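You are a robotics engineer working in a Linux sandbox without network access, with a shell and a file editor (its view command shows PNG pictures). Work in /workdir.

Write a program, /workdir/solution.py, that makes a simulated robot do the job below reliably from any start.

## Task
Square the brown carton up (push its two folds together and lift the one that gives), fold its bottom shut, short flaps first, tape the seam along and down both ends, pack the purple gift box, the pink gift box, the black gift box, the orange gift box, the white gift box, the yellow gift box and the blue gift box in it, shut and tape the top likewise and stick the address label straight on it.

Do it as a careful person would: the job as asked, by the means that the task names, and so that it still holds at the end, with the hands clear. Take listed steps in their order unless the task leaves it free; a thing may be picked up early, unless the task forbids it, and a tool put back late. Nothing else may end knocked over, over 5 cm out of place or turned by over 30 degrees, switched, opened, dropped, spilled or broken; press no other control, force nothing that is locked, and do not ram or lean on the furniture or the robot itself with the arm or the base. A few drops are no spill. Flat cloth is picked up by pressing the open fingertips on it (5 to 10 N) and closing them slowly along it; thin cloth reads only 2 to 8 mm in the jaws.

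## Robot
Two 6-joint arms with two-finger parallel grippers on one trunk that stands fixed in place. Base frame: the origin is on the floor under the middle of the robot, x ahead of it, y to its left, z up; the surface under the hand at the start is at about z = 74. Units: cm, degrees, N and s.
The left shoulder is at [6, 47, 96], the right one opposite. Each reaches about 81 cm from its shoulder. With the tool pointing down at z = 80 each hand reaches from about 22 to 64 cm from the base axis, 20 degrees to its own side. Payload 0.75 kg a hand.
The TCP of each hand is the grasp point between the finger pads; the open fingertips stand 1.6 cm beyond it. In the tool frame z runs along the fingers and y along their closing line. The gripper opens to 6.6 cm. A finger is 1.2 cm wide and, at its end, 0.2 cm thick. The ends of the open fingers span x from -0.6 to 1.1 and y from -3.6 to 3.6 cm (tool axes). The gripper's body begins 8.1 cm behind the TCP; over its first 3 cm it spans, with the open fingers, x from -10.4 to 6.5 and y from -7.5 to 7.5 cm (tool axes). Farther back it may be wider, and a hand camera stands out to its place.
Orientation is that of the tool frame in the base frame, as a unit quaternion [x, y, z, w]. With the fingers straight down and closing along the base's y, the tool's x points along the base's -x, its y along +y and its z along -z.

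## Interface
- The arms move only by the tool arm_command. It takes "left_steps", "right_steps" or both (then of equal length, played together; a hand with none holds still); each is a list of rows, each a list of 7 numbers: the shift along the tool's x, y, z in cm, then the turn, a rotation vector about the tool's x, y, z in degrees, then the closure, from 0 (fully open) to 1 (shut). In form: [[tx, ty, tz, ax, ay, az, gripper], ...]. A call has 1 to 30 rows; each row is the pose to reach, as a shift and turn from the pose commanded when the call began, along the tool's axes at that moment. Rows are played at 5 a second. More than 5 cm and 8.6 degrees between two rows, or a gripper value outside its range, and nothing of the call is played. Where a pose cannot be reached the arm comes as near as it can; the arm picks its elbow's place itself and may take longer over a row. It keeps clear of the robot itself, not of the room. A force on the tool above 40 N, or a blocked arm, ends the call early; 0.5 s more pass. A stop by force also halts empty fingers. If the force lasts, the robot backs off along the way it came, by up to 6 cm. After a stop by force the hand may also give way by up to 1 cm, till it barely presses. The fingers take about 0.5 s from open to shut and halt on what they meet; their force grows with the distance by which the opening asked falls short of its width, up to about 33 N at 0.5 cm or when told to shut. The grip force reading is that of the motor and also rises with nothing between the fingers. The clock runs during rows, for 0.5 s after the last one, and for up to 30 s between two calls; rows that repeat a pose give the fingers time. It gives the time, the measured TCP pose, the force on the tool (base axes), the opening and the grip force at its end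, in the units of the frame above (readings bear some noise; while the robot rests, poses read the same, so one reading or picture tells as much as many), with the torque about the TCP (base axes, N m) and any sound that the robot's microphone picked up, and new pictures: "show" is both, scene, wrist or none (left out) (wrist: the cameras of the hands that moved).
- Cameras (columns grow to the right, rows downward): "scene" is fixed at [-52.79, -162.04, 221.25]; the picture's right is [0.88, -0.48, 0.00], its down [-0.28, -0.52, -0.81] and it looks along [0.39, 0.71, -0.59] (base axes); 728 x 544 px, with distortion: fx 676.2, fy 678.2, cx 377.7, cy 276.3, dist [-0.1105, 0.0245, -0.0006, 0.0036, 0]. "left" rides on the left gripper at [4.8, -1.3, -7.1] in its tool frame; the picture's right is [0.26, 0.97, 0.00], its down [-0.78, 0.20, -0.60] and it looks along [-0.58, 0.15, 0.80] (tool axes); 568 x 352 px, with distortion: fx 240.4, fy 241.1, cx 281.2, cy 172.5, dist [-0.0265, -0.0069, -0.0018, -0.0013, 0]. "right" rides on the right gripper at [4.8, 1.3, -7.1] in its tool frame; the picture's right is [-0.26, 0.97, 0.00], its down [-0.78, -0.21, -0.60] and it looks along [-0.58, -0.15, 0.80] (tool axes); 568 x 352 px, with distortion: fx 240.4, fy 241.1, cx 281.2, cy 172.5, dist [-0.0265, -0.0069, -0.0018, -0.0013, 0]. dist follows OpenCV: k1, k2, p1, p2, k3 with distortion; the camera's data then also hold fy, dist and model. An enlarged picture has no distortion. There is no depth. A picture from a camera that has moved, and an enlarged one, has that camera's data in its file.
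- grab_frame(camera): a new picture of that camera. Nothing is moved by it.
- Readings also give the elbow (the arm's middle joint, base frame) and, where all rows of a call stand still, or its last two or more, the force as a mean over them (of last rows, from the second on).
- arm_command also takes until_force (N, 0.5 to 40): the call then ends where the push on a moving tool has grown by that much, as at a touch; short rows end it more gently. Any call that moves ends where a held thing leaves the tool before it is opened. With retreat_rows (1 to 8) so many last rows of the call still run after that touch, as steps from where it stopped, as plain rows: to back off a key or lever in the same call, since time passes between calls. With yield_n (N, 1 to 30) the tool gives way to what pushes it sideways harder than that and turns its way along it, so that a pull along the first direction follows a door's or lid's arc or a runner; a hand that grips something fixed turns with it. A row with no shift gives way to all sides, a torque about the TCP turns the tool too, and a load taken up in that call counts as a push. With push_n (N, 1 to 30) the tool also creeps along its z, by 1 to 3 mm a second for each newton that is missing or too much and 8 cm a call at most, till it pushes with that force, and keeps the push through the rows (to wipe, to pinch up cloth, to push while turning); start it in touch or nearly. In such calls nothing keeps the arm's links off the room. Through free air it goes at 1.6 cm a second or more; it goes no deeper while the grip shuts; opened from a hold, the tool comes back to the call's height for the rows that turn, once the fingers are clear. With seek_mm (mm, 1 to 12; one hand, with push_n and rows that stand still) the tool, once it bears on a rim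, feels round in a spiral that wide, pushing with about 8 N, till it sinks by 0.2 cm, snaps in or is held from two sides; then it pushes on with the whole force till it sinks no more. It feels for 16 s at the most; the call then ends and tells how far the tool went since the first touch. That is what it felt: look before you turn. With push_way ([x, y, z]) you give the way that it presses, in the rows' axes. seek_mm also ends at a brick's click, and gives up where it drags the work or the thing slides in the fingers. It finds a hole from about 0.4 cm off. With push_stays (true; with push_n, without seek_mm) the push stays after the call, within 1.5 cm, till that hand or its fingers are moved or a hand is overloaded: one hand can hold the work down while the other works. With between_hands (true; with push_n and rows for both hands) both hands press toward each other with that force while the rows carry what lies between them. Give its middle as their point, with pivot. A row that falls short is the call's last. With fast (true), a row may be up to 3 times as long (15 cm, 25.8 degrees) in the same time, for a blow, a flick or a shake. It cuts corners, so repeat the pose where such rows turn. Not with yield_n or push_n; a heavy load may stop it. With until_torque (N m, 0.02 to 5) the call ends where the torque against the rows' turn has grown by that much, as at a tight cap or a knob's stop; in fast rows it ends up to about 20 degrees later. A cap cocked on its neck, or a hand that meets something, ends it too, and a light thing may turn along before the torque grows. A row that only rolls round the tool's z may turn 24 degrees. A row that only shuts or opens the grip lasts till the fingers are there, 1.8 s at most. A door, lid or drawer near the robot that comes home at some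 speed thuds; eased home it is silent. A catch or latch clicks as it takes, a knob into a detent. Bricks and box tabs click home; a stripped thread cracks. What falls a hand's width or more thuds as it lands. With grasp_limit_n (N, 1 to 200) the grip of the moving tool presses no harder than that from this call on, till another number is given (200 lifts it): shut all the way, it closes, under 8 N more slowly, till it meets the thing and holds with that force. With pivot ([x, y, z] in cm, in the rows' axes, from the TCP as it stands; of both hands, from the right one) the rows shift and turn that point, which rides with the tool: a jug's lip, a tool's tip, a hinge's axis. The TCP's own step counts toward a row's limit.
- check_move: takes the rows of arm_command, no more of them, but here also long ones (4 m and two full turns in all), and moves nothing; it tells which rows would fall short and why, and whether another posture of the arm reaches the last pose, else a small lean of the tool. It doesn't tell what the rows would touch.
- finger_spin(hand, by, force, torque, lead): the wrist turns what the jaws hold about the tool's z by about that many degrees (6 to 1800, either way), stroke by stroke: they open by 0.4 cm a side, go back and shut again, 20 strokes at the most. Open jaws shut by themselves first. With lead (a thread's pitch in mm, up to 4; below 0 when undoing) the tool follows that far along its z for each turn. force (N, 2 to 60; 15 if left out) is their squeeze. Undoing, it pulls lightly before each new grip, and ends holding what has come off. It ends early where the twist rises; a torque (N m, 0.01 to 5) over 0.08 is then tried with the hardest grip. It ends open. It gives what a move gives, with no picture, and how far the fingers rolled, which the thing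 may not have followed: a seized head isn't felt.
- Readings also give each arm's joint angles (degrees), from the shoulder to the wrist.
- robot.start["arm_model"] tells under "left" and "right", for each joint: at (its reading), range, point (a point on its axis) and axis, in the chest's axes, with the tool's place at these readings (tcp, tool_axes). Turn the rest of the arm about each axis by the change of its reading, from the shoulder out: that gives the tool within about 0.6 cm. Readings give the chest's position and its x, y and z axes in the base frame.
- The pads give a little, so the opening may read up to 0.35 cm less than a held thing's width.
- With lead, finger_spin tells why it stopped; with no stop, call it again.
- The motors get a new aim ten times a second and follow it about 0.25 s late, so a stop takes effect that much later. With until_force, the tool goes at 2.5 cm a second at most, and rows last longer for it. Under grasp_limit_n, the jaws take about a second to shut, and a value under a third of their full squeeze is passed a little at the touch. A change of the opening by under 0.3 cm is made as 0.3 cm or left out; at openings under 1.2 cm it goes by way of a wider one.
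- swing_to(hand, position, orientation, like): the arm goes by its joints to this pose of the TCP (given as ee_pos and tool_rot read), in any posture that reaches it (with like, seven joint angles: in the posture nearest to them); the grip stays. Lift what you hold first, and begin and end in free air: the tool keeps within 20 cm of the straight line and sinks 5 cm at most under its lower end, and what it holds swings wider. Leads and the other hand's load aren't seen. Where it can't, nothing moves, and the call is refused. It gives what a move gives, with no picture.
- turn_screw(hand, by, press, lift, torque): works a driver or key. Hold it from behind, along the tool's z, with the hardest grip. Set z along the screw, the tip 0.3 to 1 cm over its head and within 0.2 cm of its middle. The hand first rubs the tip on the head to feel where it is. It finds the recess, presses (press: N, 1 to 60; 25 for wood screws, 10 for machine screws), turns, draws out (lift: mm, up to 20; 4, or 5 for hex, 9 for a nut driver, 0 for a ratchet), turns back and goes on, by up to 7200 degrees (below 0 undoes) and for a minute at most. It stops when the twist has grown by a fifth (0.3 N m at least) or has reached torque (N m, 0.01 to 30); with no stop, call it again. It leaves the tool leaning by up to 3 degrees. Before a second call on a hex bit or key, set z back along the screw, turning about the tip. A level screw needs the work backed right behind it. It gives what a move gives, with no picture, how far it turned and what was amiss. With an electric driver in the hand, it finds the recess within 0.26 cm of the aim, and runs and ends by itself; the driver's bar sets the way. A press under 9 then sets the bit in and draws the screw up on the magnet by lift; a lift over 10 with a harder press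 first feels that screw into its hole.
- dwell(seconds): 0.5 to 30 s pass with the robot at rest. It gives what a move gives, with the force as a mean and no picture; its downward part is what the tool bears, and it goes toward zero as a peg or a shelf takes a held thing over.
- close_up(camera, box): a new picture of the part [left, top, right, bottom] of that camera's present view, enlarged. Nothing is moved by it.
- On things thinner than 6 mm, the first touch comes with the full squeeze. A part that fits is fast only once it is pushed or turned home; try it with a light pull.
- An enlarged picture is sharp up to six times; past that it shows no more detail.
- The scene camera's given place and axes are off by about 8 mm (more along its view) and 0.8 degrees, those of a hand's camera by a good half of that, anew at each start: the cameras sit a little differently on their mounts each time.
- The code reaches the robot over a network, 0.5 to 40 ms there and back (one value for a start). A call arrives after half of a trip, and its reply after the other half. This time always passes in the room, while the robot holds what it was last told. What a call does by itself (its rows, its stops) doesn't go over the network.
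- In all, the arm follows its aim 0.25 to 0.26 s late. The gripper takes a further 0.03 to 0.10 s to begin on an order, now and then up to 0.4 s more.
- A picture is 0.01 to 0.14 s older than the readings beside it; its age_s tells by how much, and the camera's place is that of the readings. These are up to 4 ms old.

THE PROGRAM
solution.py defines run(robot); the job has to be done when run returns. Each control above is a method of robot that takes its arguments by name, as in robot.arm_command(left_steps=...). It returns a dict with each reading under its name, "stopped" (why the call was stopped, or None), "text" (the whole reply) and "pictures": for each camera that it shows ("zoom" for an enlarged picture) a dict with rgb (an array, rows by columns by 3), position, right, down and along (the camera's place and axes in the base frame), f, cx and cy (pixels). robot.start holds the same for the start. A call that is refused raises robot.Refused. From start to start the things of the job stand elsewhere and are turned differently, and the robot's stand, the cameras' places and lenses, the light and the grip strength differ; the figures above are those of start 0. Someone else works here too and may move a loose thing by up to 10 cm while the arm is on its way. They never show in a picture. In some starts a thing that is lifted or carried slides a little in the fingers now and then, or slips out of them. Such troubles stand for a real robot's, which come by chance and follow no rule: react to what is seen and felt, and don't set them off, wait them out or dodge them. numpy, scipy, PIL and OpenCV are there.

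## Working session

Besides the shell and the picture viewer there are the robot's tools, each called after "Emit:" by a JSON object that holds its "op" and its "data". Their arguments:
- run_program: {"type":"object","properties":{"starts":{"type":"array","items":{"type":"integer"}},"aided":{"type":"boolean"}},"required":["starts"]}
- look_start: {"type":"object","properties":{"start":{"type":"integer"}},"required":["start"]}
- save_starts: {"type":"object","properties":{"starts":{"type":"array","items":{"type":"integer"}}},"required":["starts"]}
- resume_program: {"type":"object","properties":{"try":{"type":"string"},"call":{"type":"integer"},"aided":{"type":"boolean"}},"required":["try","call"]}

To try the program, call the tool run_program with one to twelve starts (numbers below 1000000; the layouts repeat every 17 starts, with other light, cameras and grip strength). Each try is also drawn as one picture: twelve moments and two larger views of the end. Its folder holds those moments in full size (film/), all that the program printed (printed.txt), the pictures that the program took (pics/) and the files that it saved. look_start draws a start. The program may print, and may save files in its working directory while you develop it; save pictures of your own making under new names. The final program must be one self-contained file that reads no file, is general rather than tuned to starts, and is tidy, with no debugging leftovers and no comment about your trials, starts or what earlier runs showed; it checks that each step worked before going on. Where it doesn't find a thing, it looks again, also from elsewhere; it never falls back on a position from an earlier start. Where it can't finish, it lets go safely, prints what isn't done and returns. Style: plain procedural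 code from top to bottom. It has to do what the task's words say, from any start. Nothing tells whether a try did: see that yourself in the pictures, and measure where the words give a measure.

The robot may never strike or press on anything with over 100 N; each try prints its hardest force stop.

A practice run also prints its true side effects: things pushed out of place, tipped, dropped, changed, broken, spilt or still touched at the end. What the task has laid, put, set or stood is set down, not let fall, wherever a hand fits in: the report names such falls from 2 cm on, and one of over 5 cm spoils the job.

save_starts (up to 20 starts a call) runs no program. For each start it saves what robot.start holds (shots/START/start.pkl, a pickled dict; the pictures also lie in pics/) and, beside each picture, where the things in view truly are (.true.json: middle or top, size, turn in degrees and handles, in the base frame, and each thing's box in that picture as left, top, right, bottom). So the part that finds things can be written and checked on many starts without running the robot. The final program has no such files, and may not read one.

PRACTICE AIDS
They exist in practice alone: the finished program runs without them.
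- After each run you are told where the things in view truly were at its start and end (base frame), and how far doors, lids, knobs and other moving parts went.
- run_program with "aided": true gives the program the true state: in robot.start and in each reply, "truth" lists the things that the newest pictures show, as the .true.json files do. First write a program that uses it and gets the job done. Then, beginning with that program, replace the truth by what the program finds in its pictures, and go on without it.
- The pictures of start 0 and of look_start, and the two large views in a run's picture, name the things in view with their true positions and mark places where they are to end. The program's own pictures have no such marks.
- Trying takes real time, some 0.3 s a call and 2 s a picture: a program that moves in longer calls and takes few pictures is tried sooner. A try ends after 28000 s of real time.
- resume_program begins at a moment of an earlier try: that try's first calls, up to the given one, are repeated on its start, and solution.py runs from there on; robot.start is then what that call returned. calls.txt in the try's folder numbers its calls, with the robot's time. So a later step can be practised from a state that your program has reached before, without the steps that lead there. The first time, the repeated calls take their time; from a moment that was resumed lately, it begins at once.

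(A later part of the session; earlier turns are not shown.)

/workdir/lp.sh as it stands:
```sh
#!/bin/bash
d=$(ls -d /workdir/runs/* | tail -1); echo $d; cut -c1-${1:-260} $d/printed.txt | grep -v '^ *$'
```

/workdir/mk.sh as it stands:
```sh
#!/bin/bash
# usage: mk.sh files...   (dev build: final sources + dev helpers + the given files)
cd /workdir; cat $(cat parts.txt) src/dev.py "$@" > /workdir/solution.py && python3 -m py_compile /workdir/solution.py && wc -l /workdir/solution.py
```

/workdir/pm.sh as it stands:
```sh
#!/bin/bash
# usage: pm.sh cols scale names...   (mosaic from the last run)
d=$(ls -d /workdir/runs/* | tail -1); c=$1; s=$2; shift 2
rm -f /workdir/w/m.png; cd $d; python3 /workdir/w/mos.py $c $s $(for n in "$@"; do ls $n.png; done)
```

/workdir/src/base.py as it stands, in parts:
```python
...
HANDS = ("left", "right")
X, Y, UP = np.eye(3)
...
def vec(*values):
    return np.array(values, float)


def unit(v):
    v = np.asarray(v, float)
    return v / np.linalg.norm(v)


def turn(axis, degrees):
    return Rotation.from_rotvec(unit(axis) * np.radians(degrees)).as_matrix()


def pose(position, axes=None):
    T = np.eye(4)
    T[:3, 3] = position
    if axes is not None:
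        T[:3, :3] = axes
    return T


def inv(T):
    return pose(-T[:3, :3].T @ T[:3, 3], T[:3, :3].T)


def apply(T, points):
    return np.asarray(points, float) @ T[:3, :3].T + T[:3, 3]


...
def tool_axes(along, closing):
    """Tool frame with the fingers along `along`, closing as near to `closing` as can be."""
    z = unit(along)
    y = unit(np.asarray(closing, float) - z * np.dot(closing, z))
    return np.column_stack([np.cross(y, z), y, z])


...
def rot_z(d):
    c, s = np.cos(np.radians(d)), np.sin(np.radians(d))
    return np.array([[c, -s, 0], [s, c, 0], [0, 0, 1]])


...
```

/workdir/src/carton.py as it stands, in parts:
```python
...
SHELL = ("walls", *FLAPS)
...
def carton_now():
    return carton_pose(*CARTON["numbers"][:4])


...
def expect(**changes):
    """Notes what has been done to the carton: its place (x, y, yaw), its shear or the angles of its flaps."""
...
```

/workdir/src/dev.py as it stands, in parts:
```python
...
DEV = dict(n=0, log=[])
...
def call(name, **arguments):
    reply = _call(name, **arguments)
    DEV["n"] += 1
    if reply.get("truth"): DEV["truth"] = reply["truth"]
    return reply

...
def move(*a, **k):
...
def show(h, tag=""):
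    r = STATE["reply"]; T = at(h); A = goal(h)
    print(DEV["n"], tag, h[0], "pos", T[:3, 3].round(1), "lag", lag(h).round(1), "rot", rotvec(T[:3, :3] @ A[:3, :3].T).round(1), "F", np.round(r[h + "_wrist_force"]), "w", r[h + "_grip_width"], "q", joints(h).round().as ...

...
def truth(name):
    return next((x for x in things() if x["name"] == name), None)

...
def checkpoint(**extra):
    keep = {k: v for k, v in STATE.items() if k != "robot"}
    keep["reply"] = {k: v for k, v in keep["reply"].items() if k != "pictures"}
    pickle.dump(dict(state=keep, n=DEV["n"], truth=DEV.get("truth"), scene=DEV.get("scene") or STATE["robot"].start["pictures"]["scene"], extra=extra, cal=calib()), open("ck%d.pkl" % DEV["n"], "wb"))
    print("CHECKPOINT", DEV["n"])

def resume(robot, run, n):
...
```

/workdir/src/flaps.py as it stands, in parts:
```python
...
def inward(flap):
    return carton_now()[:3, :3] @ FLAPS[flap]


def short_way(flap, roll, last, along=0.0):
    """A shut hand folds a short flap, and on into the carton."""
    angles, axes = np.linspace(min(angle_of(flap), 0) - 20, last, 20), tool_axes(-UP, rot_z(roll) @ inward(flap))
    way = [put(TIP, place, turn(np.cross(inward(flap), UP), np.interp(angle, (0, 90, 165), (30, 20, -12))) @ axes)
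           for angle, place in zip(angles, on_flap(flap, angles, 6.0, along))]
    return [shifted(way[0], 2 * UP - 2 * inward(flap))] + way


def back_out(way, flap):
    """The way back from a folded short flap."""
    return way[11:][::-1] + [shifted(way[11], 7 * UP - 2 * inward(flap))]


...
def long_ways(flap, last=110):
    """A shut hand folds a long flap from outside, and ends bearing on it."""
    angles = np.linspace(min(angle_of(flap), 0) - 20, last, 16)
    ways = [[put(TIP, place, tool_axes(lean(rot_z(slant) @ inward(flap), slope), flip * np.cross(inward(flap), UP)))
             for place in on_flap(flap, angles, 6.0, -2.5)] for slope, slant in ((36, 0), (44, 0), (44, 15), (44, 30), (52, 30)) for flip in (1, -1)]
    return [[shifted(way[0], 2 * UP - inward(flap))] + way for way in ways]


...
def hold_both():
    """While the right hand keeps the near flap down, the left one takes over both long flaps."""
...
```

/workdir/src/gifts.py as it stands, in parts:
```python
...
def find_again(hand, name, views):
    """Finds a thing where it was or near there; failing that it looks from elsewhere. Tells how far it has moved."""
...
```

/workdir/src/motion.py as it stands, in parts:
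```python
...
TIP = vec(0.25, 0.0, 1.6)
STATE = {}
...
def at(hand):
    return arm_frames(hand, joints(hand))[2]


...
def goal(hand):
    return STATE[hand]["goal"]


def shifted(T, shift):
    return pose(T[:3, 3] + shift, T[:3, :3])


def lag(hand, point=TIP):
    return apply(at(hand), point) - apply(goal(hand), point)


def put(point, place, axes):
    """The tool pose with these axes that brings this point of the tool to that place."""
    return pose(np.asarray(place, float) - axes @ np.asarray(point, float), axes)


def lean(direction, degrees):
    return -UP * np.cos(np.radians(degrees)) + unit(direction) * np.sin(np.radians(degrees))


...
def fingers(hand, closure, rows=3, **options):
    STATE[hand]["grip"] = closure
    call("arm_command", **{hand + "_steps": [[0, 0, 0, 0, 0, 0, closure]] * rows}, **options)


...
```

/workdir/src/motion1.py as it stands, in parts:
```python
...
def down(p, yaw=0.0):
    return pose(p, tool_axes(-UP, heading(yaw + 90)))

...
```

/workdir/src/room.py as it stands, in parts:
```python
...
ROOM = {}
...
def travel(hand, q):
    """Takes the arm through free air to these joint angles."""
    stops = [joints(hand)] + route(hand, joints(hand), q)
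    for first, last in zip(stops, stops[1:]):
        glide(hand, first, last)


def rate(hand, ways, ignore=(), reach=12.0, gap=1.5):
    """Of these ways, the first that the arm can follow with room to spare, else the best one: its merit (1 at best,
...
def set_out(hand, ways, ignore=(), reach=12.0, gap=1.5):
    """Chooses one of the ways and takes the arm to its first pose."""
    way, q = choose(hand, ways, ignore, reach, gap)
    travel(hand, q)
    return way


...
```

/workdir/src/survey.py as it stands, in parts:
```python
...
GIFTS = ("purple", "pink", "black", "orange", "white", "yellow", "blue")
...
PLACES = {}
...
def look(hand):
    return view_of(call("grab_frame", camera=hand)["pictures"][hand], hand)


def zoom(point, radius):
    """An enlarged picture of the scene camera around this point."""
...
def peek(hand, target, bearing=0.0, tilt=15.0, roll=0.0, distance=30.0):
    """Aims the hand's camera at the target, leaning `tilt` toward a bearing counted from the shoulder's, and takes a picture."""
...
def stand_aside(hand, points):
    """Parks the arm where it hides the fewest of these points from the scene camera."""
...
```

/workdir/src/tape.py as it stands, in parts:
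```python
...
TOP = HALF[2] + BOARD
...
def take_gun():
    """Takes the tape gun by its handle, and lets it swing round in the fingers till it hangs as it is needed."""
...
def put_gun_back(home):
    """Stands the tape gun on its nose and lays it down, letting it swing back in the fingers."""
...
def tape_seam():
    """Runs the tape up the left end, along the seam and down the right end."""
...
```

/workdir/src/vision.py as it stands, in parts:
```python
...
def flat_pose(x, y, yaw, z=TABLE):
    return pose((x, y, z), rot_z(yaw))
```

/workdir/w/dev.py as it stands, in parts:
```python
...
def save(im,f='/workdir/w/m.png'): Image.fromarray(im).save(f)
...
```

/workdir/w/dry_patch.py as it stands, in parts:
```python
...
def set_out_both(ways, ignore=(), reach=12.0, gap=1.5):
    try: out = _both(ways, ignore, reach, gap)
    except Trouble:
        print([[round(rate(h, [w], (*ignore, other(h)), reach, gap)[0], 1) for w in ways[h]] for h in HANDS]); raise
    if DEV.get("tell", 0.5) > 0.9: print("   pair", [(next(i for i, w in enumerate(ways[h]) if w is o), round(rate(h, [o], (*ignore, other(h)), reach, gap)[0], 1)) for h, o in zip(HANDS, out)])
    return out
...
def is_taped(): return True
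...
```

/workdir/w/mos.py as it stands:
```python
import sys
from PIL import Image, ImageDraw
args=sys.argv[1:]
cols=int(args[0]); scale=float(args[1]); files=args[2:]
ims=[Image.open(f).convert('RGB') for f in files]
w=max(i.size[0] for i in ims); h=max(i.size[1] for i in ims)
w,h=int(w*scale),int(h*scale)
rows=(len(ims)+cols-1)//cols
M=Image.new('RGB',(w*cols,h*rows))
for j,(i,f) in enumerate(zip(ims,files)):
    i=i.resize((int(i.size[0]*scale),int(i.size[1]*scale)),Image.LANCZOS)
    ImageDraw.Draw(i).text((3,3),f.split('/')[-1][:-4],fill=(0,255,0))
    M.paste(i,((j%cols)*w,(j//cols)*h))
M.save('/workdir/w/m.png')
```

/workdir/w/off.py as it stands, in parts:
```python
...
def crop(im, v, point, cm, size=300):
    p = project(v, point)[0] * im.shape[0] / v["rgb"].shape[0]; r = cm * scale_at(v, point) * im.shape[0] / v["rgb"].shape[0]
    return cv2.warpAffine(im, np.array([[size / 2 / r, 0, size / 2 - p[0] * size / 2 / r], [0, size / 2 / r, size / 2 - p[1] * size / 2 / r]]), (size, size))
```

```bash
cd /workdir; ./lp.sh 330
```

```text
/workdir/runs/087_start15
inspect [ 37.   -3.1 -49.9  -2.7 -45.1 -40.9   0.5  -0.8] [np.float64(0.76)]
splayed believed [ 37.   -3.1 -49.9  -2.7 -45.1 -40.9   0.5  -0.8]
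    290 C ([43.0, 2.7, 79.2], -50.0, 90); bT -45; bW 92; fT -44; i ([36.4, -2.9, 74.8], -50.0, None); lT 0; lW 87; rT 0
CHECKPOINT 290
set -0.31 4
   in C: pur [-4.8  2.8 -2.4] y0 t1 (array([-0.7,  0.2, -4.4]), -49.0)
set 0.31 20
   in C: pur [-4.8  2.9 -2.5] y1 t1; pin [-4.9 -3.9 -2.5] y0 t1 (array([-0.7, -0.6, -4.4]), -50.0)
set 0.3 21
   in C: pur [-5.3  3.  -2.6] y-2 t0; pin [-4.9 -3.9 -2.6] y0 t0; bla [ 1.7  2.7 -2.4] y12 t11 (array([-0.7, -0.6, -4.4]), -50.0)
set 0.55 21
   in C: pur [-5.3  3.  -2.6] y-2 t0; pin [-5.6 -4.  -2.6] y1 t0; bla [ 1.8  2.6 -2.7] y12 t6; ora [ 1.8 -3.6 -2.7] y0 t5 (array([-0.8, -0.7, -4.4]), -50.0)
CHECKPOINT 365
set 0.9 24
   in C: pur [-5.3  3.  -2.6] y-3 t0; pin [-5.6 -4.  -2.6] y1 t0; bla [ 1.8  2.6 -2.7] y12 t6; ora [ 1.8 -3.6 -2.7] y0 t5; whi [-5.5  2.8  1.2] y0 t0 (array([-0.8, -0.7, -4.4]), -50.0)
set 0.8 4
   in C: pur [-5.3  3.4 -2.6] y0 t0; pin [-5.6 -3.8 -2.6] y1 t0; bla [ 1.8  2.7 -2.7] y12 t6; ora [ 1.8 -3.6 -2.7] y0 t5; whi [-5.5  3.4  1.2] y1 t0; yel [-5.7 -3.2  1.2] y0 t0 (array([-0.8, -0.7, -4.4]), -50.0)
set 0.97 1
set 0.32 29
   in C: pur [-5.3  3.4 -2.6] y0 t0; pin [-5.9 -3.8 -2.6] y4 t0; bla [ 1.8  2.7 -2.7] y12 t6; ora [ 1.7 -3.5 -2.7] y0 t5; whi [-5.5  3.4  1.2] y1 t0; yel [-6.2 -3.2  1.2] y3 t0; blu [-0.1 -0.4  1. ] y0 t5 (array([-0.8, -0.7, -4.4]), -50.0)
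packed believed [ 37.   -3.1 -49.9  -2.7 -45.1 -40.9   0.5  -0.8]
    450 C ([42.7, 2.6, 79.2], -50.0, 90); bT -45; bW 92; fT -43; i ([36.0, -3.0, 74.8], -50.0, None); lT 0; rT 0; rW 87
CHECKPOINT 450
```

```bash
cd /workdir; ls runs/087_start15/*.png | xargs -n1 basename | tr '\n' ' '; ./pm.sh 2 1 l365 r449 z450 z290
```

```text
film.png l286.png l295.png l299.png l302.png l308.png l314.png l318.png l321.png l327.png l333.png l337.png l340.png l346.png l352.png l356.png l359.png l365.png r288.png r370.png r374.png r377.png r383.png r389.png r393.png r396.png r402.png r410.png r412.png r417.png r421.png r427.png r429.png r435.png r439.png r443.png r449.png z289.png z290.png z413.png z430.png z450.png 
```

View /workdir/w/m.png

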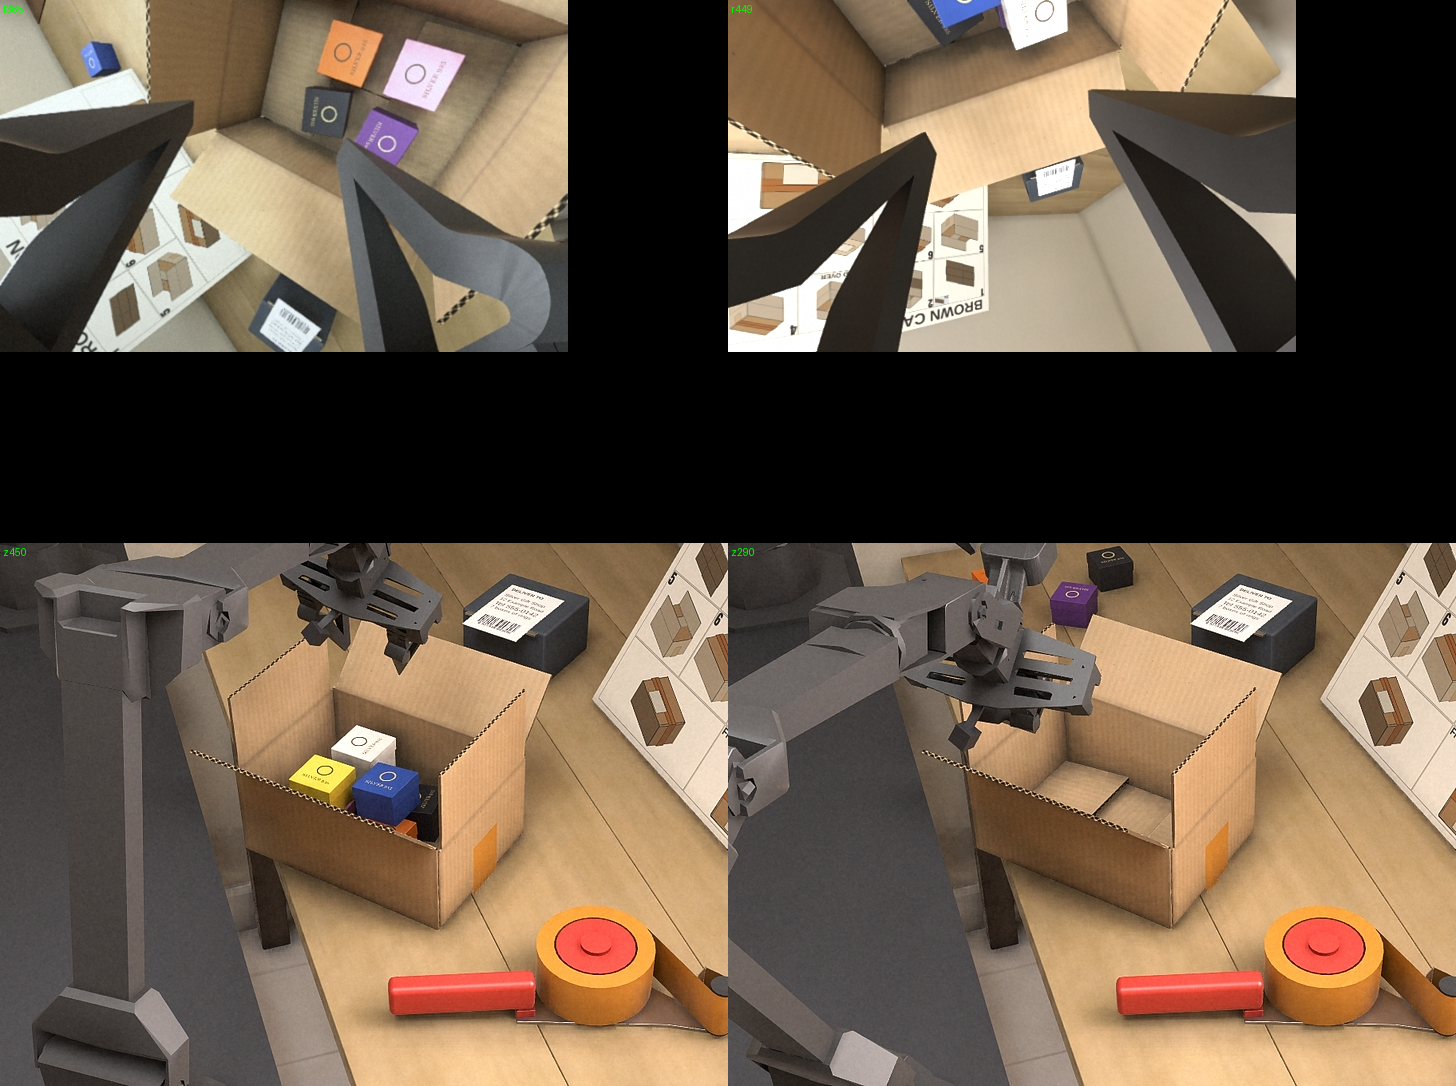

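```bash
cd /workdir; cat >> src/flaps.py <<'E'


def clamping_way(roll):
    """The left hand folds its short flap on the far side, and ends pressing it onto the gift boxes."""
    way = short_way("lefthand", roll, 96, 4.5)
    return way + [shifted(way[-1], -2.2 * UP)]


def fold_top_flaps():
    """Creases the right short flap; the left one lies on the gift boxes and is held till the near long flap keeps it down."""
    for hand in HANDS:
        fingers(hand, 1.0)
    ways = dict(left=[clamping_way(roll)[:-1] for roll in (45, -135, 20, -160)], right=[short_way("righthand", roll, 170, 3.0) for roll in (58, -58, 122, -122)])
    left, right = set_out_both(ways, ("walls", "lefthand", "righthand", *GIFTS), gap=0.8)
    move(left[1:], right[1:], cm=1.0)
    call("dwell", seconds=10)
    move(right=back_out(right, "righthand"))
    move(left=shifted(left[-1], -2.4 * UP), cm=0.7)
    expect(lefthand=98, righthand=96)
    show("left"); state("short"); checkpoint()
    move(right=set_out("right", long_ways("near"), SHELL, gap=0.8)[1:], cm=1.0)
    expect(near=90)
    show("left"); show("right"); state("near"); checkpoint()
    move(left=shifted(left[-1], 12 * UP - 4 * inward("lefthand")))
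    move(left=set_out("left", long_ways("far"), SHELL, gap=0.8)[1:], cm=1.0)
    show("left"); show("right"); state("far"); checkpoint()
    hold_both()
E
cat >> w/dry_patch.py <<'E'
state = lambda *a: None
E
./mk.sh; OMP_NUM_THREADS=1 python3 w/dry.py '
from_ck(87,450); DEV["tell"]=1; fold_top_flaps(); h=take_gun(); tape_seam(); put_gun_back(h)' 15 | sed 's/np.float64//g'
```

```text
2031 /workdir/solution.py
start 15    pair [(0, (1.0)), (0, (1.0))]
   [fold_top_flaps right merit 0.40 #6 q [ 59  -2 140 -79  -8 -87]]
   [fold_top_flaps left merit 0.06 #1 q [  31   58   34   34  100 -106]]
   [hold_both left merit 0.12 #3 q [ 43  35  72  48  47 -73]]
   [take_gun right merit 0.98 #0 q [ 36   6 126 -26  38  70]]
   [tape_left_end right merit 0.85 #0 q [ 82  24  79 -52  43  72]]
   [tape_right_end left merit 0.97 #2 q [ 65  16 122 -20  19  32]]
   [tape_right_end right merit 0.98 #0 q [ -3  35  87  85  70 -50]]
   [<module> right merit 0.99 #0 q [ 31   7 119  75 -45 -54]]
ok 514 calls 8s
```

```bash
cd /workdir; OMP_NUM_THREADS=1 python3 w/dry.py '
from_ck(87,450)
def state(tag):
    if tag=="short": print([brief("right",w,SHELL) for w in long_ways("near")])
_so=set_out
def set_out(h,ways,*a,**k):
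    if h=="left": print([brief(h,w,SHELL) for w in ways])
    return _so(h,ways,*a,**k)
fold_top_flaps()' 15 | sed "s/np.float64//g; s/'//g"
```

```text
start 15 [(33, (arm, -1.8), 14/17), (34, (arm, -3.5), 16/17), (30, (arm, -0.7), 14/17), (30, (arm, -2.1), 16/17), (-1, (arm, 0.2), 14/17), (-7, (arm, -0.6), 15/16), (16, (yellow, 0.4), 16/17), (14, (arm, 0.1), 16/17), (22, (yellow, 0.3), 16/17), (24, (yellow, 0.3), 16/17)]
   [set_out right merit 0.40 #6 q [ 59  -2 140 -79  -8 -87]]
[(12, (white, 0.1), 16/17), (12, (white, 0.1), 16/17), (6, (white, 0.0), 16/17), (7, (white, 0.0), 16/17), (21, (white, 0.0), 16/17), (21, (white, 0.0), 16/17), (29, (white, -0.0), 16/17), (30, (white, -0.0), 16/17), (27, (white, -0.1), 16/17), (28, (white, -0.1), 16/17)]
   [set_out left merit 0.06 #1 q [  31   58   34   34  100 -106]]
[(19, (blue, -0.1), 10/11), (19, (blue, -0.1), 10/11), (23, (arm, 0.1), 10/11), (23, (arm, 0.1), 10/11), (19, (blue, -0.2), 10/11), (19, (blue, -0.2), 10/11), (23, (arm, -0.0), 10/11), (23, (white, -0.5), 10/11), (22, (blue, -0.1), 10/11), (22, (blue, -0.1), 10/11), (26, (arm, -0.5), 10/11), (26, (arm, -0.5), 10/11), (21, (blue, -0.2), 10/11), (21, (blue, -0.2), 10/11), (25, (arm, -0.5), 10/11), (25, (arm, -0.5), 10/11)]
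   [set_out left merit 0.12 #3 q [ 43  35  72  48  47 -73]]
ok 476 calls 6s
```

```bash
cd /workdir; python3 - <<'E'
p='src/flaps.py'; s=open(p).read()
old=s[s.index('def clamping_way('):]
new='''def fold_top_flaps():
    """Creases the right short flap; the left one lies on the gift boxes and is held till the near long flap keeps it down."""
    for hand in HANDS:
        fingers(hand, 1.0)
    ways = dict(left=[short_way("lefthand", roll, 96, 4.0) for roll in (45, -135, 20, -160)],
                right=[short_way("righthand", roll, 170, 3.0) for roll in (58, -58, 122, -122)])
    left, right = set_out_both(ways, ("walls", "lefthand", "righthand"), gap=0.8)
    move(left[1:], right[1:], cm=1.0)
    call("dwell", seconds=10)
    move(right=back_out(right, "righthand"))
    clamp = put(TIP, apply(left[-1], TIP), turn(inward("lefthand") + 0.5 * inward("near"), -16) @ left[-1][:3, :3])
    move(left=[clamp, shifted(clamp, -2.4 * UP)], cm=0.7)
    expect(lefthand=98, righthand=96)
    show("left"); state("short"); checkpoint()
    move(right=set_out("right", long_ways("near"), SHELL, gap=0.8)[1:], cm=1.0)
    expect(near=90)
    show("left"); show("right"); state("near"); checkpoint()
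    move(left=shifted(clamp, 12 * UP - 4 * inward("lefthand")))
    move(left=set_out("left", long_ways("far"), SHELL, gap=0.8)[1:], cm=1.0)
    show("left"); show("right"); state("far"); checkpoint()
    hold_both()
'''
open(p,'w').write(s.replace(old,new))
E
./mk.sh;  OMP_NUM_THREADS=1 python3 w/dry.py '
from_ck(87,450); [ROOM.pop(n) for n in GIFTS]
def state(tag):
    if tag=="short": print(carton_now()[:3,:3].T@goal("left")[:3,2], [brief("right",w,SHELL) for w in long_ways("near")])
DEV["tell"]=1
fold_top_flaps()' 15 | sed "s/np.float64//g; s/'//g"
```

```text
2027 /workdir/solution.py
start 15    pair [(0, (1.0)), (0, (1.0))]
[ 0.41 -0.23 -0.88] [(33, (arm, 2.1), 14/17), (34, (arm, -0.4), 16/17), (30, (stand, 1.2), 16/17), (30, (arm, 1.4), 15/17), (-1, (stand, 2.8), 16/17), (-7, (arm, 2.5), 15/16), (16, (stand, 3.3), 1/17), (14, (arm, 3.3), 15/17), (22, (stand, 1.0), 1/17), (33, (stand, 3.2), 1/17)]
   [fold_top_flaps right merit 0.96 #0 q [  73    1  132  -50   25 -105]]
   [fold_top_flaps left merit 0.95 #0 q [ 31  58  33  34 100  73]]
   [hold_both left merit 0.99 #0 q [39 41 63 49 61 98]]
ok 476 calls 2s
```

```bash
cd /workdir; cat > w/e49.py <<'E'

def trial(robot):
    resume(robot, 87, 450); [ROOM.pop(n) for n in GIFTS]
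    fold_top_flaps(); state("held"); checkpoint()
    home = take_gun(); checkpoint(home=home)
    tape_seam(); put_gun_back(home); checkpoint(); print(is_taped()); state("end"); checkpoint()
E
./mk.sh w/e49.py
```

```text
2033 /workdir/solution.py
```

Emit:
{"op": "resume_program", "data": {"try": "087_start15", "call": 450, "aided": true}}

```text
start 15: the program ran to its end; ended at 863 s after 90 calls; force stops 0; side effects: none; picture: runs/088_start15/film.png
truly, at the start (base frame, cm): purple gift box middle [44.2, 43.7, 75.9], turned 147.0 degrees; brown carton inside top [36.7, 9.8, 82.8], turned -62.0 degrees; pink gift box middle [31.4, 39.9, 75.9], turned -76.0 degrees; black gift box middle [35.4, 30.9, 75.9], turned 38.0 degrees; orange gift box middle [43.5, 31.7, 75.9], turned -176.0 degrees; white gift box middle [56.0, -49.5, 75.9], turned 161.0 degrees; yellow gift box middle [36.6, -50.0, 75.9], turned 69.0 degrees; blue gift box middle [75.6, -32.7, 75.9], turned -15.0 degrees; address label middle [61.0, 25.5, 81.5], turned -52.0 degrees; brown carton left bottom flap middle [31.1, 10.8, 74.9], turned to 0.0 degrees (shut 90.0, open 0.0); brown carton left wall middle [39.0, 14.9, 74.9], turned to 2.0 degrees (shut 90.0, open 0.0); brown carton front bottom flap middle [32.3, 7.5, 74.2], turned to 0.0 degrees (shut 90.0, open 0.0); brown carton left top flap middle [47.0, 19.1, 74.9], turned to 0.0 degrees (shut 90.0, open 0.0); brown carton back bottom flap middle [40.2, -7.6, 75.2], turned to 0.0 degrees (shut 90.0, open 0.0); brown carton front top flap middle [49.0, 16.2, 74.2], turned to 0.0 degrees (shut 90.0, open 0.0); brown carton right bottom flap middle [42.2, -10.5, 74.5], turned to -0.0 degrees (shut 90.0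, open 0.0)
truly, at the end (base frame, cm): brown carton middle [43.7, 1.9, 79.2], turned -52.0 degrees; address label middle [61.0, 25.5, 81.5], turned -52.0 degrees; brown carton left wall middle [29.5, 5.8, 79.2], turned to 87.8 degrees (shut 90.0, open 0.0); brown carton left top flap middle [32.3, 2.6, 83.9], turned to 90.0 degrees (shut 90.0, open 0.0); brown carton back top flap middle [33.8, -6.7, 84.3], turned to 90.2 degrees (shut 90.0, open 0.0); brown carton back wall middle [30.4, -9.3, 79.2], turned to 92.2 degrees (shut 90.0, open 0.0); brown carton right top flap middle [41.8, -10.1, 83.3], turned to 98.3 degrees (shut 90.0, open 0.0); brown carton left bottom flap middle [32.3, 2.6, 74.5], turned to 89.7 degrees (shut 90.0, open 0.0); brown carton front top flap middle [40.3, -0.8, 84.3], turned to 90.2 degrees (shut 90.0, open 0.0); brown carton right wall middle [44.6, -13.3, 79.2], turned to 87.8 degrees (shut 90.0, open 0.0); brown carton back bottom flap middle [33.8, -6.7, 74.2], turned to 90.0 degrees (shut 90.0, open 0.0); brown carton front bottom flap middle [40.3, -0.8, 74.2], turned to 90.0 degrees (shut 90.0, open 0.0); red tape gun middle [45.0, -29.7, 76.9], turned -7.0 degrees; label feeder middle [63.1, 27.1, 77.7], turned -52.0 degrees
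truly, parts that move: brown carton left bottom flap turns from 90 (shut) to 0 (open) degrees: 0 at the start, 0 to 89.7 on the way, 89.7 at the end; brown carton left wall turns from 90 (shut) to 0 (open) degrees: 2 at the start, 2 to 87.8 on the way, 87.8 at the end; brown carton front bottom flap turns from 90 (shut) to 0 (open) degrees: 0 at the start, 0 to 90 on the way, 90 at the end; brown carton left top flap turns from 90 (shut) to 0 (open) degrees: 0 at the start, 0 to 100.1 on the way, 90 at the end; brown carton back bottom flap turns from 90 (shut) to 0 (open) degrees: 0 at the start, 0 to 90.3 on the way, 90 at the end; brown carton front top flap turns from 90 (shut) to 0 (open) degrees: 0 at the start, -78.7 to 90.3 on the way, 90.2 at the end; brown carton right bottom flap turns from 90 (shut) to 0 (open) degrees: -0 at the start, -0 to 95 on the way, 89.7 at the end; brown carton back top flap turns from 90 (shut) to 0 (open) degrees: 1.2 at the start, -80.3 to 90.5 on the way, 90.2 at the end
8. ] read [-0.9  1.1  1.4] w 2.17 left lag [ 0.   0.1 -0.2]
   506 cmd [ 4.9 -0.3 78. ] read [4.2 1.2 1.3] w 2.17 left lag [ 0.   0.1 -0.2]
   507 cmd [ 9.7 -0.4 78. ] read [9.2 1.1 1.3] w 2.17 left lag [ 0.   0.1 -0.2]
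   508 cmd [12.  -0.4 78. ] read [11.5  1.2  1.3] w 2.17 left lag [ 0.   0.1 -0.2]
   509 cmd [12  3 78] read [12.1  0.4  3.1] w 2.17 left lag [-0.   0.1 -0.4]
glance [ 37.4  -3.4 -50.4  -2.9  86.8  90.6  97.8  96.2] 0.53
   519 cmd [16.  -5.5 25. ] read [15.9  0.6 -5.1] w 2.43 left lag [ 0.  -0.1 -0.1]
gun [147.6   1.1   1.3  -1.8  -6.5] [0.29 0.06 0.09 0.51 0.14] 0.62
CHECKPOINT 531
inspect [ 37.5  -3.8 -52.2  -2.3  86.   87.3  98.1  95.3] [np.float64(0.59)]
tape [0.51 0.52 0.53 0.53 0.52 0.52 0.51 0.51 0.   0.   0.49 0.46]
tape [0.51 0.52 0.53 0.53 0.52 0.52 0.51 0.51 0.36 0.27 0.49 0.46]
True
end believed [ 37.5  -3.8 -52.2  -2.3  86.   87.3  98.1  95.3]
    540 C ([43.7, 1.9, 79.2], -52.0, 90); bT 90; bW 92; fT 90; lB 89; lT 90; lW 87; rT 98; rW 87
CHECKPOINT 540
```

```bash
cd /workdir; ./lp.sh 230
```

```text
/workdir/runs/088_start15
460  l pos [36.4  4.5 84.9] lag [ 0.4 -0.5  2. ] rot [-1.7 -1.  -0.1] F [-5.  7. 20.] w 0.0 q [ 49  27  99  29  30 -66]
short believed [ 37.   -3.1 -49.9  -2.7 -45.1 -40.9  98.   96. ]
    461 C ([43.3, 2.1, 79.2], -51.0, 90); bB 90; bW 92; fT -43; lT 100; lW 87; rT 98; rW 87
CHECKPOINT 461
466  l pos [36.5  4.5 84.8] lag [ 0.4 -0.5  1.9] rot [-1.8 -1.   0.1] F [-6.  7. 22.] w 0.0 q [ 49  27  99  29  29 -66]
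466  r pos [32.9 -3.7 85.7] lag [0.3 0.5 1.9] rot [ 1.7 -1.1 -0. ] F [-7. -8. 18.] w 0.0 q [  63   22  109  -47   19 -116]
near believed [ 37.   -3.1 -49.9  -2.7  90.  -40.9  98.   96. ]
    467 C ([43.3, 2.1, 79.2], -51.0, 90); bB 90; bT 90; bW 92; fT -43; lT 100; lW 87; rT 98
CHECKPOINT 467
472  l pos [38.5  1.7 85.8] lag [ 0.2 -0.   1.9] rot [-1.5 -0.2 -0.3] F [-2. 10. 19.] w 0.0 q [42 51 56 37 80 73]
472  r pos [33.  -3.6 85.8] lag [0.4 0.6 2. ] rot [ 2.  -1.1  0.2] F [-5. -7. 20.] w 0.0 q [  63   22  109  -47   18 -116]
far believed [ 37.   -3.1 -49.9  -2.7  90.  -40.9  98.   96. ]
    473 C ([43.3, 2.3, 79.2], -50.0, 90); bB 90; bT 90; bW 92; fT 90; lT 90; lW 87; rT 98
CHECKPOINT 473
held believed [ 37.   -3.1 -49.9  -2.7  90.   90.   98.   96. ]
    479 C ([43.4, 2.4, 79.2], -50.0, 90); bT 90; bW 92; fT 89; lT 90; rB 89; rT 98; rW 87
CHECKPOINT 479
gun [145.    1.    1.1  -0.1  -0. ] [0.14 0.04 0.04 0.35 0.18] 0.71
CHECKPOINT 491
   495 cmd [-12.5   3.   82. ] read [-12.4   0.3   2.7] w 2.17 left lag [ 0.7 -0.3  2.2]
glance [ 37.3  -3.3 -50.3  -2.7  89.8  90.9  98.4  95.9] 0.67
   498 cmd [-9.5 -0.6 78. ] read [-10.1   1.4   1.4] w 2.17 left lag [ 0.7 -0.3  2.2]
   499 cmd [-10.7  -0.3  78. ] read [-10.6   1.2   1.4] w 2.17 left lag [ 0.7 -0.3  2.2]
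   500 cmd [-9.2 -0.3 78. ] read [-10.2   0.9   1.3] w 2.17 left lag [ 0.7 -0.3  2.2]
   502 cmd [-9.  -0.6 78. ] read [-9.6  1.5  1.4] w 2.17 left lag [-0.  -0.1 -0.2]
   503 cmd [-8.4 -0.3 78. ] read [-9.2  1.1  1.3] w 2.17 left lag [-0.  -0.1 -0.2]
   504 cmd [-5.2 -0.4 78. ] read [-6.2  1.   1.4] w 2.17 left lag [ 0.  -0.1 -0.1]
   505 cmd [ 0.  -0.3 78. ] read [-0.9  1.1  1.4] w 2.17 left lag [ 0.   0.1 -0.2]
   506 cmd [ 4.9 -0.3 78. ] read [4.2 1.2 1.3] w 2.17 left lag [ 0.   0.1 -0.2]
   507 cmd [ 9.7 -0.4 78. ] read [9.2 1.1 1.3] w 2.17 left lag [ 0.   0.1 -0.2]
   508 cmd [12.  -0.4 78. ] read [11.5  1.2  1.3] w 2.17 left lag [ 0.   0.1 -0.2]
   509 cmd [12  3 78] read [12.1  0.4  3.1] w 2.17 left lag [-0.   0.1 -0.4]
glance [ 37.4  -3.4 -50.4  -2.9  86.8  90.6  97.8  96.2] 0.53
   519 cmd [16.  -5.5 25. ] read [15.9  0.6 -5.1] w 2.43 left lag [ 0.  -0.1 -0.1]
gun [147.6   1.1   1.3  -1.8  -6.5] [0.29 0.06 0.09 0.51 0.14] 0.62
CHECKPOINT 531
inspect [ 37.5  -3.8 -52.2  -2.3  86.   87.3  98.1  95.3] [np.float64(0.59)]
tape [0.51 0.52 0.53 0.53 0.52 0.52 0.51 0.51 0.   0.   0.49 0.46]
tape [0.51 0.52 0.53 0.53 0.52 0.52 0.51 0.51 0.36 0.27 0.49 0.46]
True
end believed [ 37.5  -3.8 -52.2  -2.3  86.   87.3  98.1  95.3]
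    540 C ([43.7, 1.9, 79.2], -52.0, 90); bT 90; bW 92; fT 90; lB 89; lT 90; lW 87; rT 98; rW 87
CHECKPOINT 540
```

```bash
cd /workdir; sed -i '/show("left"); state\|show("right"); state/d' src/flaps.py; cat > src/label.py <<'E'


# ---------------------------------------------------------------- the label

LABEL, NIP, LABEL_Y = vec(11.4, 7.6), 1.5, 3.8


def label_grip(pitch, slant, flip):
    """The left tool's pose on the label, in a frame at the label's free end with x along it."""
    return put(TIP, (NIP, 0, 0), tool_axes(rot_z(slant) @ lean(X, 90 - pitch), flip * UP))


def peeling_way(G):
    L = flat_pose(*PLACES["feeder"]) @ pose((0, -8.3, 7.5), rot_z(90))
    back = shifted(L @ G, -4 * unit((L @ G)[:3, 2] * (1, 1, 0)))
    return [shifted(back, 5 * UP), back, L @ G, L @ pose((-11, 0, 2)) @ G, L @ pose((-11, 0, 12)) @ G]


def laying_way(G):
    """The label's far end lands first; the fingers come down on an arc about it."""
    reach = LABEL[0] - NIP
    places = [vec(LABEL[0] / 2 - reach * np.cos(angle) - NIP, LABEL_Y, TOP + reach * np.sin(angle)) for angle in np.radians((40, 32, 24, 16, 9, 4))]
    return [carton_now() @ pose(place) @ G for place in [places[0] + 6 * UP] + places]
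E
echo "$(cat parts.txt) src/label.py" > parts.txt
cat > w/e50.py <<'E'

def trial(robot):
    resume(robot, 88, 540)
    C = carton_now(); stand_aside("right", C[None, :3, 3])
    grips = [label_grip(p, s, f) for p in (22, 30) for s in (0, -25, 25) for f in (1, -1)]
    fingers("left", 0.6)
    m, n, way, q = rate("left", [peeling_way(G) for G in grips], ["feeder"]); G = grips[n]; print(m, n, rate("left", [laying_way(G)], SHELL)[0])
    travel("left", q); find_again("left", "feeder", [look("left"), zoom(vec(*PLACES["feeder"][:2], 80), 14)]); print(PLACES["feeder"], truth("label feeder"))
    way = peeling_way(G)
    move(left=way[1]); move(left=way[2], cm=1); fingers("left", 1, 5, grasp_limit_n=200); show("left")
    move(left=way[3], cm=1); move(left=way[4]); look("left"); print(truth("address label")); show("left")
    STATE["left"]["held"] = np.array([(*apply(inv(G), (x, y, -0.55 * x)), 2) for x in (4, 9) for y in (-2.5, 2.5)])
    way = set_out("left", [laying_way(G)[:1]]); way = laying_way(G)
    peek("right", apply(C, (0, 3, 7)), 0, 65, distance=24); look("left"); checkpoint(G=G)
    for T in way[1:]:
        move(left=T, cm=0.7); look("right"); t = truth("address label"); print(DEV["n"], apply(inv(C), apply(at("left"), TIP)).round(1), lag("left").round(1), t and (apply(inv(C), t["centre"]).round(1), t["yaw"], t["tilt"]))
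    zoom(apply(C, (0, 3, 5)), 12); checkpoint(G=G)
E
./mk.sh w/e50.py
```

```text
2064 /workdir/solution.py
```

Emit:
{"op": "resume_program", "data": {"try": "088_start15", "call": 540, "aided": true}}

```text
start 15: the program ran to its end; ended at 898 s after 33 calls; force stops 0; side effects: order label is still touched; picture: runs/089_start15/film.png
truly, at the start (base frame, cm): purple gift box middle [44.2, 43.7, 75.9], turned 147.0 degrees; brown carton inside top [36.7, 9.8, 82.8], turned -62.0 degrees; pink gift box middle [31.4, 39.9, 75.9], turned -76.0 degrees; black gift box middle [35.4, 30.9, 75.9], turned 38.0 degrees; orange gift box middle [43.5, 31.7, 75.9], turned -176.0 degrees; white gift box middle [56.0, -49.5, 75.9], turned 161.0 degrees; yellow gift box middle [36.6, -50.0, 75.9], turned 69.0 degrees; blue gift box middle [75.6, -32.7, 75.9], turned -15.0 degrees; address label middle [61.0, 25.5, 81.5], turned -52.0 degrees; brown carton left bottom flap middle [31.1, 10.8, 74.9], turned to 0.0 degrees (shut 90.0, open 0.0); brown carton left wall middle [39.0, 14.9, 74.9], turned to 2.0 degrees (shut 90.0, open 0.0); brown carton front bottom flap middle [32.3, 7.5, 74.2], turned to 0.0 degrees (shut 90.0, open 0.0); brown carton left top flap middle [47.0, 19.1, 74.9], turned to 0.0 degrees (shut 90.0, open 0.0); brown carton back bottom flap middle [40.2, -7.6, 75.2], turned to 0.0 degrees (shut 90.0, open 0.0); brown carton front top flap middle [49.0, 16.2, 74.2], turned to 0.0 degrees (shut 90.0, open 0.0); brown carton right bottom flap middle [42.2, -10.5, 74.5], turned to -0.0 degrees (shut 90.0, open 0.0)
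truly, at the end (base frame, cm): brown carton middle [43.7, 1.9, 79.2], turned -52.0 degrees; address label middle [40.2, -1.5, 85.5], turned -144.0 degrees; brown carton front top flap middle [40.3, -0.8, 84.3], turned to 90.2 degrees (shut 90.0, open 0.0); brown carton left top flap middle [32.3, 2.6, 83.9], turned to 89.9 degrees (shut 90.0, open 0.0); brown carton back top flap middle [33.8, -6.7, 84.3], turned to 90.0 degrees (shut 90.0, open 0.0); brown carton back wall middle [30.4, -9.3, 79.2], turned to 92.2 degrees (shut 90.0, open 0.0); brown carton right top flap middle [41.8, -10.0, 83.3], turned to 98.3 degrees (shut 90.0, open 0.0); brown carton right wall middle [44.6, -13.3, 79.2], turned to 87.8 degrees (shut 90.0, open 0.0); red tape gun middle [45.2, -29.5, 76.9], turned -7.0 degrees; label feeder middle [63.1, 27.1, 77.7], turned -52.0 degrees; leaflet middle [78.4, -5.9, 87.3], turned -85.0 degrees
truly, parts that move: brown carton left bottom flap turns from 90 (shut) to 0 (open) degrees: 0 at the start, 0 to 90 on the way, 89.7 at the end; brown carton left wall turns from 90 (shut) to 0 (open) degrees: 2 at the start, 2 to 87.8 on the way, 87.8 at the end; brown carton front bottom flap turns from 90 (shut) to 0 (open) degrees: 0 at the start, 0 to 90.3 on the way, 90 at the end; brown carton left top flap turns from 90 (shut) to 0 (open) degrees: 0 at the start, 0 to 100.1 on the way, 89.9 at the end; brown carton back bottom flap turns from 90 (shut) to 0 (open) degrees: 0 at the start, 0 to 90.2 on the way, 90.1 at the end; brown carton front top flap turns from 90 (shut) to 0 (open) degrees: 0 at the start, -43.7 to 90.3 on the way, 90.2 at the end; brown carton right bottom flap turns from 90 (shut) to 0 (open) degrees: -0 at the start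, -0 to 90 on the way, 89.7 at the end; brown carton back top flap turns from 90 (shut) to 0 (open) degrees: -45 at the start, -45 to 90.5 on the way, 90 at the end
 ] {'name': 'label feeder', 'centre': [63.1, 27.1, 77.7], 'size': [12.0, 11.8, 7.5], 'yaw': -52.0, 'tilt': 0, 'foot_top_z': [74.0, 81.5]}
548  l pos [56.9 22.7 82.4] lag [ 0.2 -0.1  0.3] rot [-1.  -1.   0.2] F [-11.   4.  10.] w 0.15 q [ 41  44  99  74 -52  53]
{'name': 'address label', 'centre': [51.6, 18.6, 91.2], 'size': [7.6, 11.4, 0.0], 'yaw': -54.0, 'tilt': 32, 'foot_top_z': [87.9, 94.5]}
551  l pos [48.  16.2 93.9] lag [-0.1  0.  -0.2] rot [ 0.3  0.1 -0.2] F [-1.  1. -4.] w 0.0 q [ 56  27 102  96 -60  33]
CHECKPOINT 559
561 [-1.9  4.  11.8] [0.1 0.1 0.2] (array([1.3, 3.9, 9.3]), -144.0, 36)
563 [-2.6  3.8 10.7] [ 0.1 -0.1  0.2] (array([0.8, 3.7, 8.5]), -144.0, 32)
565 [-3.2  3.8  9.3] [ 0.1 -0.1  0.1] (array([0.4, 3.6, 7.8]), -144.0, 25)
567 [-3.7  3.7  8.1] [-0.  -0.1  0.1] (array([0.2, 3.5, 7.2]), -145.0, 19)
569 [-4.   3.8  6.8] [ 0.1 -0.   0.1] (array([-0.1,  3.4,  6.5]), -144.0, 9)
571 [-4.1  3.9  6.2] [ 0.1 -0.   0.3] (array([-0.2,  3.5,  6.3]), -144.0, 8)
CHECKPOINT 572
```

```bash
cd /workdir; ./pm.sh 3 0.8 'r5*' 'l55*'
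```

```text
(no output)
```

View /workdir/w/m.png

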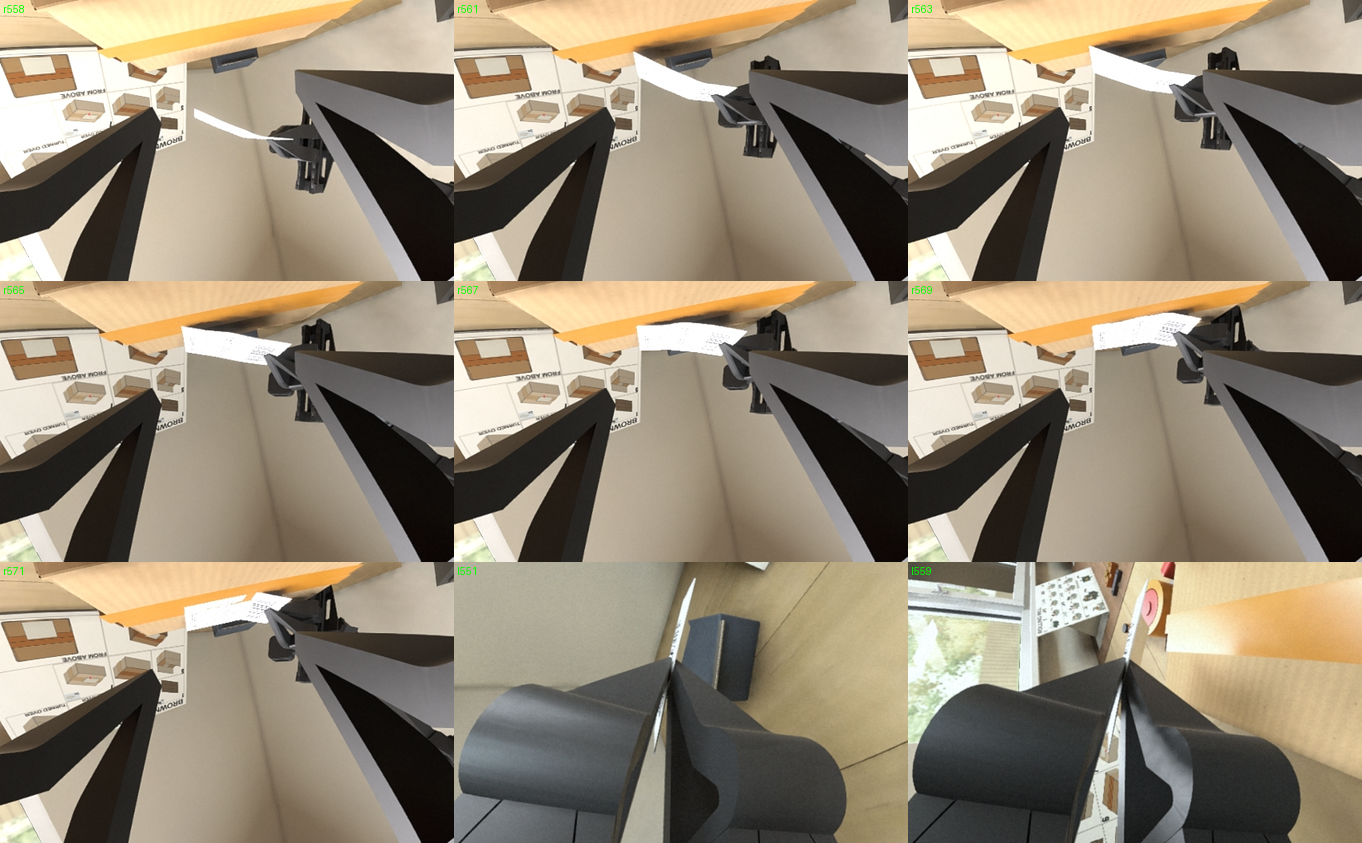

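```bash
cd /workdir/runs/089_start15; python3 - <<'E'
from PIL import Image
a=Image.open('z572.png'); W=Image.new('RGB',(a.width+660,a.height))
W.paste(a,(0,0))
for k,n in enumerate(('r567','r571')):
    b=Image.open(n+'.png').crop((200,10,420,100)).rotate(180).resize((660,270),Image.BICUBIC); W.paste(b,(a.width,272*k))
W.save('/workdir/w/m.png')
E
```

```text
(no output)
```

View /workdir/w/m.png

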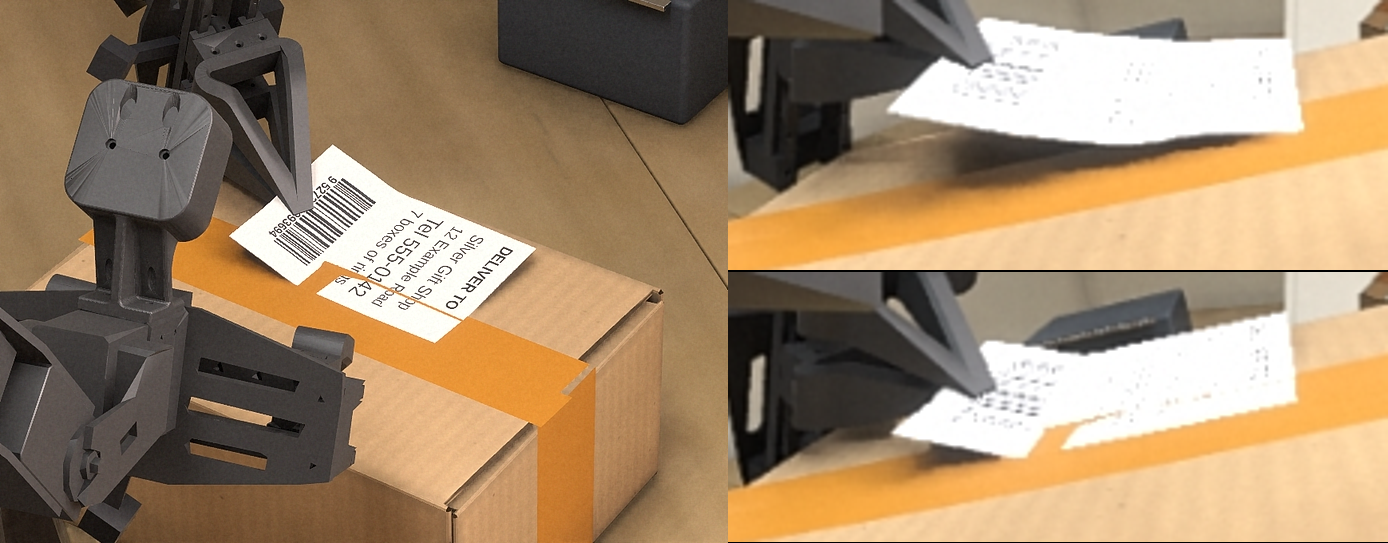

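```bash
cd /workdir; cat >> src/label.py <<'E'


def smoothing(slope, flip, x, y, z):
    """The shut right hand with its tip at this place of the label, z counted from the carton's top."""
    return carton_now() @ put(TIP, (x, LABEL_Y + y, TOP + z), tool_axes(lean(unit(Y - 0.4 * X), slope), flip * X))
E
cat > w/e51.py <<'E'

def trial(robot):
    G = resume(robot, 89, 572)["G"]; C = carton_now(); STATE["left"]["held"] = np.zeros((0, 4))
    def tell(tag):
        zoom(apply(C, (0, 3, 5)), 11); t = truth("address label"); print(DEV["n"], tag, lag("left").round(1), lag("right").round(1), STATE["reply"]["right_wrist_force"], t and (apply(inv(C), t["centre"]).round(1), t["yaw"], t["tilt"], t["foot_top_z"]))
    fingers("right", 1.0)
    styles = [(s, f) for s in (25, 35) for f in (1, -1)]
    m, n, way, q = rate("right", [[smoothing(*s, x, 0, z) for x, z in ((3.8, 6), (3.8, 0), (0, 0))] for s in styles], SHELL); print(m, n)
    S = lambda *p: smoothing(*styles[n], *p)
    travel("right", q)
    move(right=[S(3.8, 0, 1), S(3.8, 0, -1.5)], cm=0.7, hold=3); tell("far")
    move(right=[S(3.8, 0, 1), S(0, 0, 1), S(0, 0, -1.5)], cm=0.7, hold=3); tell("mid")
    fingers("left", 0.85); tell("open")
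    move(left=shifted(goal("left"), -3.5 * C[:3, 0] + 0.7 * UP), cm=0.5); tell("out")
    move(left=shifted(goal("left"), -10 * C[:3, 0] + 8 * UP)); tell("away")
    move(right=[S(-5, 0, -1.5), S(-5, 0, 2)], cm=0.7); tell("wiped"); checkpoint()
    for y in (-2.7, 2.7, 0):
        for x in (5, -5):
            move(right=[S(0, y, 1.5), S(0, y, -1.2), S(x, y, -1.2), S(x, y, 1.5)], cm=0.8)
    move(right=S(0, -10, 10)); stand_aside("right", C[None, :3, 3]); tell("end"); peek("left", apply(C, (0, 3, 5)), 0, 60, distance=20); checkpoint()
E
./mk.sh w/e51.py
```

```text
2072 /workdir/solution.py
```

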